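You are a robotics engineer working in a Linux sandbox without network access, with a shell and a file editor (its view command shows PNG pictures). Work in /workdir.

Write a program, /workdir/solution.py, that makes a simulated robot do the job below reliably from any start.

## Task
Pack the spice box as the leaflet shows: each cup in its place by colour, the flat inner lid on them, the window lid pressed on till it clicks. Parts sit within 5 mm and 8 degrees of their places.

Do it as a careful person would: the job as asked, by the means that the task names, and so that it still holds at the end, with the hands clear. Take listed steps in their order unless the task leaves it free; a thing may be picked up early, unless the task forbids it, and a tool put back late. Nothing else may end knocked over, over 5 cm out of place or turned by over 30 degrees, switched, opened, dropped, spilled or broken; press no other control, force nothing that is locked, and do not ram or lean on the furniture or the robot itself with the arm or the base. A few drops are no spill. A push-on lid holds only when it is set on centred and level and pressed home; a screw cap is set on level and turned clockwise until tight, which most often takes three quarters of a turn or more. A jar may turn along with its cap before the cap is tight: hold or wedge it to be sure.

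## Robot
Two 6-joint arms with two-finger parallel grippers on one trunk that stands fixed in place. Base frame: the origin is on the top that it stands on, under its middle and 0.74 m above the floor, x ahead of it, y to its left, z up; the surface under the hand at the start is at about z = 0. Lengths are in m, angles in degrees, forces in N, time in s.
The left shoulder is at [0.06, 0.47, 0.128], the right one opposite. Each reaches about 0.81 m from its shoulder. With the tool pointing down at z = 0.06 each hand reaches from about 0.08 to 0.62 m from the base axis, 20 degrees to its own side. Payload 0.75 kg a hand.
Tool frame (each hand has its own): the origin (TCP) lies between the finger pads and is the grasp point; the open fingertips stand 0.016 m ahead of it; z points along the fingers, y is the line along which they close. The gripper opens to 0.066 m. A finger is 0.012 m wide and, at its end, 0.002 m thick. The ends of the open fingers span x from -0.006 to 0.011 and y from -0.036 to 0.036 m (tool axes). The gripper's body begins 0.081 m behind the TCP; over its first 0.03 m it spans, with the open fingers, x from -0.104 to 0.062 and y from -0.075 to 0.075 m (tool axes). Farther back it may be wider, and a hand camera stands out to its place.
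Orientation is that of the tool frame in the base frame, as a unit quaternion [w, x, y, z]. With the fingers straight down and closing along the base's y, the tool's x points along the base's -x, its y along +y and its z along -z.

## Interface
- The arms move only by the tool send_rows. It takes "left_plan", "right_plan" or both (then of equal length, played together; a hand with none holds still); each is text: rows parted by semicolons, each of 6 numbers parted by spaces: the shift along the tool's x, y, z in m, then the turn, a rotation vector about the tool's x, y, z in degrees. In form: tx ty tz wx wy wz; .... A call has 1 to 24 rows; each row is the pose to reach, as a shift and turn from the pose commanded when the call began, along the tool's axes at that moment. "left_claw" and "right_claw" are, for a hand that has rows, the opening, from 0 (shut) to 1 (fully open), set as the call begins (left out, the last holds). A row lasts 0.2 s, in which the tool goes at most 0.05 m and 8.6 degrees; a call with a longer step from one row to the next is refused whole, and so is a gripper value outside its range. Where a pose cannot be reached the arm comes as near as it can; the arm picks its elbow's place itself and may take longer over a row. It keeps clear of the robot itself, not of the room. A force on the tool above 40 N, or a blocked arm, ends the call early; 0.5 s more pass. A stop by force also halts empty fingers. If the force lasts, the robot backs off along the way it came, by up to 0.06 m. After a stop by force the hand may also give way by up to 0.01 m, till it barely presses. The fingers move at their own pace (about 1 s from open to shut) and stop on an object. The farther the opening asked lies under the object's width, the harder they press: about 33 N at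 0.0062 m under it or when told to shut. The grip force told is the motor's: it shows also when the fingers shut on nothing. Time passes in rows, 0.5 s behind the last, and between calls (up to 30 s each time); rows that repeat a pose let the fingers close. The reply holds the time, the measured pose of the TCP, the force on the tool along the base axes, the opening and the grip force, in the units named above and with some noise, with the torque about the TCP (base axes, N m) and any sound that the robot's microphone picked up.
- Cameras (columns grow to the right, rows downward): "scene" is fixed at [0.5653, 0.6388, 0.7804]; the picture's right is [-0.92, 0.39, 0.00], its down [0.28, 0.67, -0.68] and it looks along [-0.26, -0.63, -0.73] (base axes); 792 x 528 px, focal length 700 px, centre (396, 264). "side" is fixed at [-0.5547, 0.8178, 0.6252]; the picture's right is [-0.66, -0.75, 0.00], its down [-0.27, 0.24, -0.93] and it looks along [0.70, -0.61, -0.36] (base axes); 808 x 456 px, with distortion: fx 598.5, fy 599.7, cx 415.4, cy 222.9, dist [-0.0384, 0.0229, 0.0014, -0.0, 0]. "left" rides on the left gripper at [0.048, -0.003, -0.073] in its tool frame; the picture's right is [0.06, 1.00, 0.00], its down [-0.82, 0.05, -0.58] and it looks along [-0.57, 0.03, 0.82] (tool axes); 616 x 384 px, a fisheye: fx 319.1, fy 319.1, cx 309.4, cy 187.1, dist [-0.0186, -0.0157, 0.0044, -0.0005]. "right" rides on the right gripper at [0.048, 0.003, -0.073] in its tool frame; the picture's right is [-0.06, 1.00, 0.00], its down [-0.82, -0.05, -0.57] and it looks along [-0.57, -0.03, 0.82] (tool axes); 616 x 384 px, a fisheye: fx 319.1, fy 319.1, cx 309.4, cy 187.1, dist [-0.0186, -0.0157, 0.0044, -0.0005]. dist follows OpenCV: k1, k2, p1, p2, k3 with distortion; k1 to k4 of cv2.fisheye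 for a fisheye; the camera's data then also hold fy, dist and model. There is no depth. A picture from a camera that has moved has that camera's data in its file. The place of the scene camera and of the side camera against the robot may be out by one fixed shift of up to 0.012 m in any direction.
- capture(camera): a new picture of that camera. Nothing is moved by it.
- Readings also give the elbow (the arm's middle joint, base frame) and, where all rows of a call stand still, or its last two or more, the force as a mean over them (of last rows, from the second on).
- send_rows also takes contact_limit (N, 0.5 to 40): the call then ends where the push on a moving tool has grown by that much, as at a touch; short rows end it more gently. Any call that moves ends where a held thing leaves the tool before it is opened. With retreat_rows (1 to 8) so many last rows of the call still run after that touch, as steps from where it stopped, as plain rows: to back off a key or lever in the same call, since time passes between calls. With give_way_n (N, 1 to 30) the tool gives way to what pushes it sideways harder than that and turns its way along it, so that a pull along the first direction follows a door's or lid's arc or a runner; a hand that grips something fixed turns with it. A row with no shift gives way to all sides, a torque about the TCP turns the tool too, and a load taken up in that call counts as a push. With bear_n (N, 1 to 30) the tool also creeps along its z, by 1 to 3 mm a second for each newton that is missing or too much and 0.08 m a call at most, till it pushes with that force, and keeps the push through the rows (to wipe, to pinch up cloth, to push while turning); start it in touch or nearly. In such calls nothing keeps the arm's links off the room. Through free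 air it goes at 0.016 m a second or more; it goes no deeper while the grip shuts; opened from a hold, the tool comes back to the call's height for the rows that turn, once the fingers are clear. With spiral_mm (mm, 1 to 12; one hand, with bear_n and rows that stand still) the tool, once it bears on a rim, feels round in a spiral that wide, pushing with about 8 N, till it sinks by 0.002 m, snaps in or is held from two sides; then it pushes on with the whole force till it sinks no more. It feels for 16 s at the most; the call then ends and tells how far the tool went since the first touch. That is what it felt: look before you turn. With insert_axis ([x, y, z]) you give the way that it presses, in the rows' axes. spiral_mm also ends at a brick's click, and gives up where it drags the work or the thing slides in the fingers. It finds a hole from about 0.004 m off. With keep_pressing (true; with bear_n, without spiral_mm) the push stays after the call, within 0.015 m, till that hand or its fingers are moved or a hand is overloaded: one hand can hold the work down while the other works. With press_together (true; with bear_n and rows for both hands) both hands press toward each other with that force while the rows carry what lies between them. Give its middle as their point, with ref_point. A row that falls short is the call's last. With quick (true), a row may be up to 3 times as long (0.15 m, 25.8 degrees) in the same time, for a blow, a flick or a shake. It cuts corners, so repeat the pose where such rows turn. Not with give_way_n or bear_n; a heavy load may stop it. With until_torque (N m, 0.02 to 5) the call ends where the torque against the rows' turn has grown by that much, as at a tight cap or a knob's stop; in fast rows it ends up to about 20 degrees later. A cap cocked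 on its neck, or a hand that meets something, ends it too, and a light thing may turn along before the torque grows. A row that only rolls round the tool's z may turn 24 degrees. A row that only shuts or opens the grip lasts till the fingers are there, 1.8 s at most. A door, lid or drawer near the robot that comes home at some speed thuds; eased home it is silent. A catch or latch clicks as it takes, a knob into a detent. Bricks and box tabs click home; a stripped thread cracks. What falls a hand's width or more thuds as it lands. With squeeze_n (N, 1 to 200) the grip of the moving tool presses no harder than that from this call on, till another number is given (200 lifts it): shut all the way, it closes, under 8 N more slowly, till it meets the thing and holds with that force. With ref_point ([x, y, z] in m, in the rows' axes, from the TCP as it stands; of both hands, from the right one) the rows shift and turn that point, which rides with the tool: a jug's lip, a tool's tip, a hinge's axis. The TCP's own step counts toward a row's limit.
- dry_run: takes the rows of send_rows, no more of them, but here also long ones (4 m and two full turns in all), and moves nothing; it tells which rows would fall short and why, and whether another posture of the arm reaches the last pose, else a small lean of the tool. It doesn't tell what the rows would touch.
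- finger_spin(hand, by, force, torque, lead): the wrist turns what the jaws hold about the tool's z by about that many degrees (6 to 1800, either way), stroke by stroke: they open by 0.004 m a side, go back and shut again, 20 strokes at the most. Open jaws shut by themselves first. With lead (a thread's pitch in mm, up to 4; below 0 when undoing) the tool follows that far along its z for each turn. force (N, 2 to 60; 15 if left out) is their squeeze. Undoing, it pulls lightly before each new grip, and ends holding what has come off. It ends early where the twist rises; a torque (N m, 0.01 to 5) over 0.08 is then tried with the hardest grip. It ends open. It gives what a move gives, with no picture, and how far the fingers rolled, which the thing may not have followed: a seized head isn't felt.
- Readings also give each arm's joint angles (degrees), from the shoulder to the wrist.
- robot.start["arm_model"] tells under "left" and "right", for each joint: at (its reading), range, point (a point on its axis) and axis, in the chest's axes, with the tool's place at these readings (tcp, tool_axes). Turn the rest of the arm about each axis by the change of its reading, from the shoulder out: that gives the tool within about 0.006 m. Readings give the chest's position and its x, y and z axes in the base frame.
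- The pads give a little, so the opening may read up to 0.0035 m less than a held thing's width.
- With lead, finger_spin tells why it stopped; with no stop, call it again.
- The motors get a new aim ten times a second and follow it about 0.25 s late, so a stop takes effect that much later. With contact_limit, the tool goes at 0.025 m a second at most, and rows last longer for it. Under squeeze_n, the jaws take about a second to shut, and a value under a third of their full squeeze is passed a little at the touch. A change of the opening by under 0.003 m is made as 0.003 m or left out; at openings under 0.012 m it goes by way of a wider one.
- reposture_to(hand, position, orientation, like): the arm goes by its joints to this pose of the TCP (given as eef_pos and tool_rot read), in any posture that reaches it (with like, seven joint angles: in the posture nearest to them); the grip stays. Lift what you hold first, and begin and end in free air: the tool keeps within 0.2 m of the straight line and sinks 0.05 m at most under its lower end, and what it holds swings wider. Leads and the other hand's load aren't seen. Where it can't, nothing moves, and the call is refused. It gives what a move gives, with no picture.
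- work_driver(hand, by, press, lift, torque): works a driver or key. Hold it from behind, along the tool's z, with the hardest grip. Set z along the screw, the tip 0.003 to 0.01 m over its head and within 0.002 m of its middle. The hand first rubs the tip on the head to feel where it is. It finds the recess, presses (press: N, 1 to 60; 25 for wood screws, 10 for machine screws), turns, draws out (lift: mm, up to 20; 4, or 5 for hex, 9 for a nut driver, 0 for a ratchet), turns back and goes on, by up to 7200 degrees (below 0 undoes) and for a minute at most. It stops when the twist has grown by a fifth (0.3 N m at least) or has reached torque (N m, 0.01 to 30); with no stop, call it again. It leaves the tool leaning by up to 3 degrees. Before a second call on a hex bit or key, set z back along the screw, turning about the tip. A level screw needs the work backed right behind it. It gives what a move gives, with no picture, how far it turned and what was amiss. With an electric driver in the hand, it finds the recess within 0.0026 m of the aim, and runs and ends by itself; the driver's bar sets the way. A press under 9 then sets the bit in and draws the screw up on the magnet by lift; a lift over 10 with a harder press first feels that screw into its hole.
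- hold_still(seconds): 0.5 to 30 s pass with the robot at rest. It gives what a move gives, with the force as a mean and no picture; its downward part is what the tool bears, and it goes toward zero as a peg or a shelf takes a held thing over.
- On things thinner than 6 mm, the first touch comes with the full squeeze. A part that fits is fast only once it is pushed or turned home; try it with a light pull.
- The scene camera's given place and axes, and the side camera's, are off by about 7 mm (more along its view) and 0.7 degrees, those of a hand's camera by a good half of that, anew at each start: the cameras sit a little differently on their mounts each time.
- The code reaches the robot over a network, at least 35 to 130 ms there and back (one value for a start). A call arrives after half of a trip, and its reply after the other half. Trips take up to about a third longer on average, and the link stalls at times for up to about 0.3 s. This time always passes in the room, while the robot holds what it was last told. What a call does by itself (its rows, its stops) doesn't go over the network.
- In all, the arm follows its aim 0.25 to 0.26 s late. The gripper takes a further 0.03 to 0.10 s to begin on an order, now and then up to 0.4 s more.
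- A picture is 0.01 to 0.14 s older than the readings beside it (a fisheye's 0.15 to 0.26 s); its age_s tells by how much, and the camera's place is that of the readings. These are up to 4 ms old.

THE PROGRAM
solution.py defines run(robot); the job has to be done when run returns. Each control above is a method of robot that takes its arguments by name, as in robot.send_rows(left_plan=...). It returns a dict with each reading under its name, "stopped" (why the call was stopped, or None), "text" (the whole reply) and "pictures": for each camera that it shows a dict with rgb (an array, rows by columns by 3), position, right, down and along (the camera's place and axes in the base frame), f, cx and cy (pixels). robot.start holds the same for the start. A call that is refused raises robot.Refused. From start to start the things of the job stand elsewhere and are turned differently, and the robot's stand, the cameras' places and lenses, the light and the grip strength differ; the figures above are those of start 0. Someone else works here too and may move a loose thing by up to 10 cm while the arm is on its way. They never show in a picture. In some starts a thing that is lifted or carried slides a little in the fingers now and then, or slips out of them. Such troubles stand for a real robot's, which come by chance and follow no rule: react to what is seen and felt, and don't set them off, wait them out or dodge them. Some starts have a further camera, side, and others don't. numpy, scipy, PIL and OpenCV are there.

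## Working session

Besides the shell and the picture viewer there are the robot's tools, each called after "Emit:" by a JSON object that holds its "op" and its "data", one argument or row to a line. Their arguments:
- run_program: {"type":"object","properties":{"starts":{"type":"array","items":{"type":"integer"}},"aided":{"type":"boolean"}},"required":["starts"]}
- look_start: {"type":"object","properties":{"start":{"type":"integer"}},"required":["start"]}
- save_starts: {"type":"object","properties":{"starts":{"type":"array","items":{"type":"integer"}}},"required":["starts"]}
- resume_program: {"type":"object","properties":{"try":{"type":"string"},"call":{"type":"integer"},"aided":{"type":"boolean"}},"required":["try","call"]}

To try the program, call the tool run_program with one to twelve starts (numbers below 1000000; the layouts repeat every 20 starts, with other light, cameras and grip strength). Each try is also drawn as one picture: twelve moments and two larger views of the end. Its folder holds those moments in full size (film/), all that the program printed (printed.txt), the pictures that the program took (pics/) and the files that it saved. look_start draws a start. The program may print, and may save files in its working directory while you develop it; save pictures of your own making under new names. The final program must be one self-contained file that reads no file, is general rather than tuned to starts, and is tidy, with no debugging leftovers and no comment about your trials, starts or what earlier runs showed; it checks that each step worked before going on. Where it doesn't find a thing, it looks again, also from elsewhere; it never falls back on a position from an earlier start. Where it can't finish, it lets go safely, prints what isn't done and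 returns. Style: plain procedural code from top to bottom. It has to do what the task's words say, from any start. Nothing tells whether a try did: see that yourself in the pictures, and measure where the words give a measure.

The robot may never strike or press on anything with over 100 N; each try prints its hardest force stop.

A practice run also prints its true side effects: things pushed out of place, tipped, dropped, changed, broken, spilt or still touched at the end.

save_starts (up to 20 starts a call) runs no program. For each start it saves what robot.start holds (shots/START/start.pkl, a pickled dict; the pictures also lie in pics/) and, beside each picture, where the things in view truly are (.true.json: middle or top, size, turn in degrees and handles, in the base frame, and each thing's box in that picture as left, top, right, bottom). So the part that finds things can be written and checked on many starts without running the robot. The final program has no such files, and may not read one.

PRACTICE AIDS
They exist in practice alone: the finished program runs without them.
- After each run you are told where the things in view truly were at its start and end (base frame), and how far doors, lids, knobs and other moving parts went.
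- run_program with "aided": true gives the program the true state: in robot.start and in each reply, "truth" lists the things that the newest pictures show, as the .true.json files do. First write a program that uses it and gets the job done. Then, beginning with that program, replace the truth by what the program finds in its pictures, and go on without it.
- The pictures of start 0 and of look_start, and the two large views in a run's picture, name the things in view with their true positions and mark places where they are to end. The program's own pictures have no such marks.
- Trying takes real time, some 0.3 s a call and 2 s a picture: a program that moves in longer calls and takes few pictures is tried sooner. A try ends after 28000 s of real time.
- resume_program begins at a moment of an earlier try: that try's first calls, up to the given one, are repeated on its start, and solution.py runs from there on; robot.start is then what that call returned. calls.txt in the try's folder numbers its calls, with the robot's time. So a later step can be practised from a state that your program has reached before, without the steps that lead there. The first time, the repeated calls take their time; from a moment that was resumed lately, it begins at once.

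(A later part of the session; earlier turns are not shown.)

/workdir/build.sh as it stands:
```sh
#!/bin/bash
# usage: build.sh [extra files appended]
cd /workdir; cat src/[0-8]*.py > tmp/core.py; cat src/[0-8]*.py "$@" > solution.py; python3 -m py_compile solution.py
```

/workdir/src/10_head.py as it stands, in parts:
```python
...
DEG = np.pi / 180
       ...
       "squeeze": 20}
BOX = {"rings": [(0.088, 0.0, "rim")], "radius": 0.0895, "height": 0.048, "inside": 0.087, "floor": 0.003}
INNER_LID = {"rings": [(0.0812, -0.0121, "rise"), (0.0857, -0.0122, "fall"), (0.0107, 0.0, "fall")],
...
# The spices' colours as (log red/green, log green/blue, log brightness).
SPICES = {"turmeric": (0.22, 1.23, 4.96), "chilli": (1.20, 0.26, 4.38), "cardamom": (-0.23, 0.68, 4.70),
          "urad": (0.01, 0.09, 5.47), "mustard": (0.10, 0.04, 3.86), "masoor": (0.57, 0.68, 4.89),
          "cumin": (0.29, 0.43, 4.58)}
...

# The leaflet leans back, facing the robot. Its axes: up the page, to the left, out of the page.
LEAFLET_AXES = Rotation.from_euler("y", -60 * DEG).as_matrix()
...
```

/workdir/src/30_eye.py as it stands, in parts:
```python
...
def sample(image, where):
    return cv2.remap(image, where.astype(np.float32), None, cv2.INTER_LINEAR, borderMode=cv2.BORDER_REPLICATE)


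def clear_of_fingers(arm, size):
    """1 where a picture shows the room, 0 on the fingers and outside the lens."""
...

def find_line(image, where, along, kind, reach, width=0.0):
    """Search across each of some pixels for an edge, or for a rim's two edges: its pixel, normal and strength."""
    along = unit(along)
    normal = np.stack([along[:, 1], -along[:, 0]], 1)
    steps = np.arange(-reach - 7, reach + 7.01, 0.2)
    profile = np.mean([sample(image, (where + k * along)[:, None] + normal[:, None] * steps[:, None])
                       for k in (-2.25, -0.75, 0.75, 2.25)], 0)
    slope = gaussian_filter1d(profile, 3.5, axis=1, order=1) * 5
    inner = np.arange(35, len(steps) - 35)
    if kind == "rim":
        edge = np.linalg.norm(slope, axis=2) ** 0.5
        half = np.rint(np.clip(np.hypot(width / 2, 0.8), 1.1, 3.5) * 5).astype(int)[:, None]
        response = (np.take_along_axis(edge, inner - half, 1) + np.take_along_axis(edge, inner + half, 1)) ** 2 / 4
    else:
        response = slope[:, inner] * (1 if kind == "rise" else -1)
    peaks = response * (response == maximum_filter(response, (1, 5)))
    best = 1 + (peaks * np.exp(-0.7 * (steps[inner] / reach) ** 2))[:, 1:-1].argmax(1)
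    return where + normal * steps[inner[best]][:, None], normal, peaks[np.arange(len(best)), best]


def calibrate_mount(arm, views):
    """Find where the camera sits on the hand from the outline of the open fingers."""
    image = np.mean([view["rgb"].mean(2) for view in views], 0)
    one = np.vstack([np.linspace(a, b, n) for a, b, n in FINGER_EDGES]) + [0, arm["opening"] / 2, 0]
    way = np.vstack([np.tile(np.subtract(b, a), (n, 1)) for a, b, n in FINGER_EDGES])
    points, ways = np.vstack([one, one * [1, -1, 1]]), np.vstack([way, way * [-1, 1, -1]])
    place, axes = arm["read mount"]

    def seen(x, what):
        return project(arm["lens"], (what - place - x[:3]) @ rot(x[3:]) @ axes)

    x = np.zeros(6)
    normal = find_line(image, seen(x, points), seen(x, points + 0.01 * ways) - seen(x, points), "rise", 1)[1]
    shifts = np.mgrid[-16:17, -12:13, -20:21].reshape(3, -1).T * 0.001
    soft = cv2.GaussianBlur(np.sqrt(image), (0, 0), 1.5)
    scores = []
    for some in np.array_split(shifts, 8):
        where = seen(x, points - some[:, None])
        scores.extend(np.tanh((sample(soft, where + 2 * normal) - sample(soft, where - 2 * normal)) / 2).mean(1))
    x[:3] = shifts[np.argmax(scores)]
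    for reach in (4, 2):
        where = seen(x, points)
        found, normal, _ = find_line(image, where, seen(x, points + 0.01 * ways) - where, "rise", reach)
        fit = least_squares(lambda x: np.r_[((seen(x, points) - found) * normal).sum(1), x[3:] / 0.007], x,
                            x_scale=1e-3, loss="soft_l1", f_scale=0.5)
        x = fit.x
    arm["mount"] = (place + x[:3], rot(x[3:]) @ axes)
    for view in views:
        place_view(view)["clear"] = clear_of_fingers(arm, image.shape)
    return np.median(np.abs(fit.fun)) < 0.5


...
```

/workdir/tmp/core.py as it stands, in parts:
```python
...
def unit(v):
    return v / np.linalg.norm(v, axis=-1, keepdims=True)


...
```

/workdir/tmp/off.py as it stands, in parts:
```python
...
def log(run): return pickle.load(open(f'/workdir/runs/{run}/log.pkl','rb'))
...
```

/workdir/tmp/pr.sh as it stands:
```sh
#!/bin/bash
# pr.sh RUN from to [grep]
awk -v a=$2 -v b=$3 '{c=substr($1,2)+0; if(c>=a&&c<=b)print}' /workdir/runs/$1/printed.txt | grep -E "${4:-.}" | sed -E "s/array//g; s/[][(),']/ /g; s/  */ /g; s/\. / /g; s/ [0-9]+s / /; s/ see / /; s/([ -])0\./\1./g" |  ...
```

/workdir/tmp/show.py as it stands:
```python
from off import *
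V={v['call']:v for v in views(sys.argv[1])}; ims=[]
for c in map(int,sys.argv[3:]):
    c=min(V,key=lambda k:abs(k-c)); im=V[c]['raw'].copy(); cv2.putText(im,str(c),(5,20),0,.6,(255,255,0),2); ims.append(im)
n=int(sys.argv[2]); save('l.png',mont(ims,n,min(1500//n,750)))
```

```bash
cd /workdir; python3 - <<'E'
s=open('src/30_eye.py').read()
a=s.index('def find_line'); b=s.index('def calibrate_mount')
s=s[:a]+'''def find_line(image, where, along, kind, reach, width=0.0):
    """Search across each of some pixels for a line: its pixel, its normal and its strength.

    Going outward, brightness may "rise" or "fall" at the line, or do "either". A "rim" is a bright line
    from afar, and a band of some width with an edge on each side from close by.
    """
    along = unit(along)
    normal = np.stack([along[:, 1], -along[:, 0]], 1)
    steps = np.arange(-reach - 7, reach + 7.01, 0.2)
    inner = np.arange(35, len(steps) - 35)
    colours = np.mean([sample(image, (where + k * along)[:, None] + normal[:, None] * steps[:, None])
                       for k in (-1.8, -0.6, 0.6, 1.8)], 0)
    if kind == "rim" and np.median(width) > 2.6:
        edge = np.linalg.norm(gaussian_filter1d(colours, 3.5, axis=1, order=1) * 5, axis=2) ** 0.5
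        half = np.rint(np.minimum(np.hypot(width / 2, 0.8), 3.5) * 5).astype(int)[:, None]
        response = (np.take_along_axis(edge, inner - half, 1) + np.take_along_axis(edge, inner + half, 1)) ** 2 / 4
    else:
        slope = gaussian_filter1d(colours.min(2), 5, axis=1, order=1) * 5
        ridge = np.maximum(-np.gradient(slope, axis=1) * 7.5, 0)
        response = {"rim": ridge, "rise": slope, "fall": -slope, "either": np.hypot(slope, ridge)}[kind][:, inner]
    peaks = response * (response == maximum_filter(response, (1, 5)))
    best = 1 + (peaks * np.exp(-0.7 * (steps[inner] / reach) ** 2))[:, 1:-1].argmax(1)
    return where + normal * steps[inner[best]][:, None], normal, peaks[np.arange(len(best)), best]


'''+s[b:]
s=s.replace('''find_line(
                view["rgb" if kind == "rim" else "steel"], where[these], along[these], kind, reach, width[these])''','''find_line(view["rgb"], where[these], along[these], kind,
                                                                     reach, width[these])''')
s=s.replace('image = np.mean([view["rgb"].mean(2) for view in views], 0)','image = np.mean([view["rgb"].mean(2, keepdims=True) for view in views], 0).repeat(3, 2)')
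s=s.replace('soft = cv2.GaussianBlur(np.sqrt(image), (0, 0), 1.5)','soft = cv2.GaussianBlur(np.sqrt(image[..., 0]), (0, 0), 1.5)')
s=s.replace('clear_of_fingers(arm, image.shape)','clear_of_fingers(arm, soft.shape)')
open('src/30_eye.py','w').write(s)
s=open('src/10_head.py').read()
s=s.replace('(0.088, 0.0, "rim")','(0.088, 0.0, "either")').replace('0.02745','0.0274')
a=s.index('SPICES = '); b=s.index('# The leaflet leans')
s=s[:a]+'''SPICES = {"turmeric": (0.22, 1.3, 4.8), "chilli": (1.15, 0.23, 4.25), "cardamom": (-0.24, 0.66, 4.6),
          "urad": (-0.01, 0.08, 5.15), "mustard": (0.07, 0.02, 3.7), "masoor": (0.57, 0.65, 4.75),
          "cumin": (0.26, 0.4, 4.4)}
COLOUR_SPREAD = np.array([0.05, 0.05, 0.35]) + np.abs(list(SPICES.values())) * [0.05, 0.12, 0]

'''+s[b:]
open('src/10_head.py','w').write(s)
E
./build.sh tmp/dbg.py; cd tmp; python3 ev.py 1 | head -6; cat > ctl.py <<'E'
from off import *
for run in sys.argv[1:]:
    F=[e for e in log(run) if e[0]=='follow']
    for lab,sel in(('nudge',lambda e:len(e[5])==1),('short',lambda e:1<len(e[5])<7 and e[8]),('long',lambda e:len(e[5])>=7 and e[8])):
        E=np.array([e[9] for e in F if sel(e) and e[1]<345])*1e3; print(lab,len(E),'mean',E.mean(0).round(1),'xy',np.percentile(np.hypot(*E[:,:2].T),[50,90,100]).round(1),'z',np.percentile(abs(E[:,2]),[50,90,100]).round(1))
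    E=np.array([e[9] for e in F if not e[8] and e[1]<345])*1e3; print('unfree',np.percentile(np.hypot(*E[:,:2].T),[50,90,100]).round(1))
    for h in('left','right'): print(h,(np.median([e[10] for e in F if e[2]==h],0)/DEG).round(2).tolist())
E
python3 ctl.py 009_start0
```

```text
core 23.143815994262695
  102 match [0.7  0.8  0.93 1.  ] first [0.68 0.8  0.93] err [0.3 0.2 0.4] [1.2 1.9 2.8 3.7] tilt [0.4 0.9 2.7]
  70 match [0.85 0.85 0.9  0.97] first [0.85 0.85 0.9 ] err [ 0.7 -0.1  0.3] [1.2 1.8 2.1 2.4] tilt [0.4 0.7 1.2]
  159 match [0.54 0.66 0.83 0.97] first [0.5  0.61 0.83] err [ 1.  -0.3 -0.2] [ 1.9  6.2 15.7 19.2] tilt [1.2 3.  6.7]
  box 48 [0.83 0.89 0.97] [ 0.2 -0.1  0.4] [1.2 2.2 3.4]
  false 88 [0.28 0.43 0.48 0.55]
nudge 10 mean [-0.2 -0.7 -0.9] xy [0.7 2.4 2.6] z [1.4 1.8 2. ]
short 85 mean [-0.  -0.  -0.6] xy [0.7 1.5 2.6] z [0.7 3.1 5.3]
long 52 mean [-0.1  0.1 -0.6] xy [1.2 2.5 3.4] z [2.  3.8 9.1]
unfree [0.8 1.6 2. ]
left [[-0.19, -1.36, -1.03, -0.13, -0.25, -0.27], [0.19, -0.3, -0.02, 0.2, 0.25, 0.06]]
right [[-0.14, -1.73, -1.0, -0.1, -0.22, -0.15], [0.21, -0.28, -0.02, 0.22, 0.26, 0.17]]
```

```bash
cd /workdir; tmp/pr.sh 009_start0 66 80 "r box"; tmp/pr.sh 009_start0 612 624 "r box|r window"; cd tmp; python3 -c "
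from off import *
L=log('009_start0')
for e in L:
    if e[0]=='send_rows' and e[1]==637: print([k for k in e[3] if not k.startswith(('left','right'))],e[3].get('heard'))
print([(e[2]['held']['name'][:3],e[2]['opening'],(e[2]['held']['offset']*1e3).round(1).tolist()) for e in L if e[0]=='view' and e[2]['held'] and e[1] in (38,213,234,240,338,344,573,579,619,621,624)])
"; python3 show.py 009_start0 2 600 619
```

```text
 69 r box .3476 -.0685 .048 d .2 .3 -.4 m1.00 s0.26 tilt -0 0 err -.4 -4.5 -0 0
 72 r box .3476 -.0685 .0483 d -0 0 .3 m0.97 s0.26 tilt -0 0 err -.4 -4.5 .3 0
 76 r box .3479 -.065 .0444 d .3 3.5 -3.9 m0.66 s0.25 tilt -0 0 err -.1 -1 -3.6 0
 78 r box .3473 -.0684 .0484 d -.7 -3.4 4 m1.00 s0.31 tilt -0 -0 err -.7 -4.4 .4 0
 613 r window lid .361 -.3176 .0703 d -0 -1.2 -0 m0.70 s0.45 tilt -.6 .1 err -4 -4.6 -.7 0
 616 r window lid .3097 -.0611 .1243 d .2 .1 -.1 m0.73 s0.45 tilt .3 .3 err -1.3 -4.1 -1.7 1
 616 r box .3039 -.063 .048 d -5.5 -.3 .5 m0.95 s0.44 tilt 0 0 err -.1 -4 -0 0
 622 r window lid .3034 -.0633 .1089 d .1 -0 -.1 m0.73 s0.45 tilt -.1 -.1 err -1.6 -4.3 -1.1 0
 622 MISS r box .3039 -.063 .048 .304 -.059 .048 0 
 624 r window lid .3034 -.0631 .1016 d -0 -0 0 m0.75 s0.45 tilt -0 -0 err -.6 -4.1 -1.4 0
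 624 MISS r box .3039 -.063 .048 .304 -.059 .048 0 
['stopped', 'text', 'time', 'chest position', 'chest axes', 'heard'] snap
[('chi', 0.0539, [0.2, 0.1, -7.9]), ('ura', 0.0533, [-0.0, 0.5, -7.7]), ('ura', 0.0549, [-0.2, -0.8, -9.0]), ('ura', 0.0549, [-0.2, -0.8, -9.0]), ('mus', 0.0546, [0.5, 0.0, -7.8]), ('mus', 0.0546, [0.4, -0.0, -7.5]), ('inn', 0.0205, [2.3, 0.2, -8.8]), ('inn', 0.0205, [1.9, -0.3, -8.8]), ('win', 0.0307, [-1.4, -0.0, -15.0])]
```

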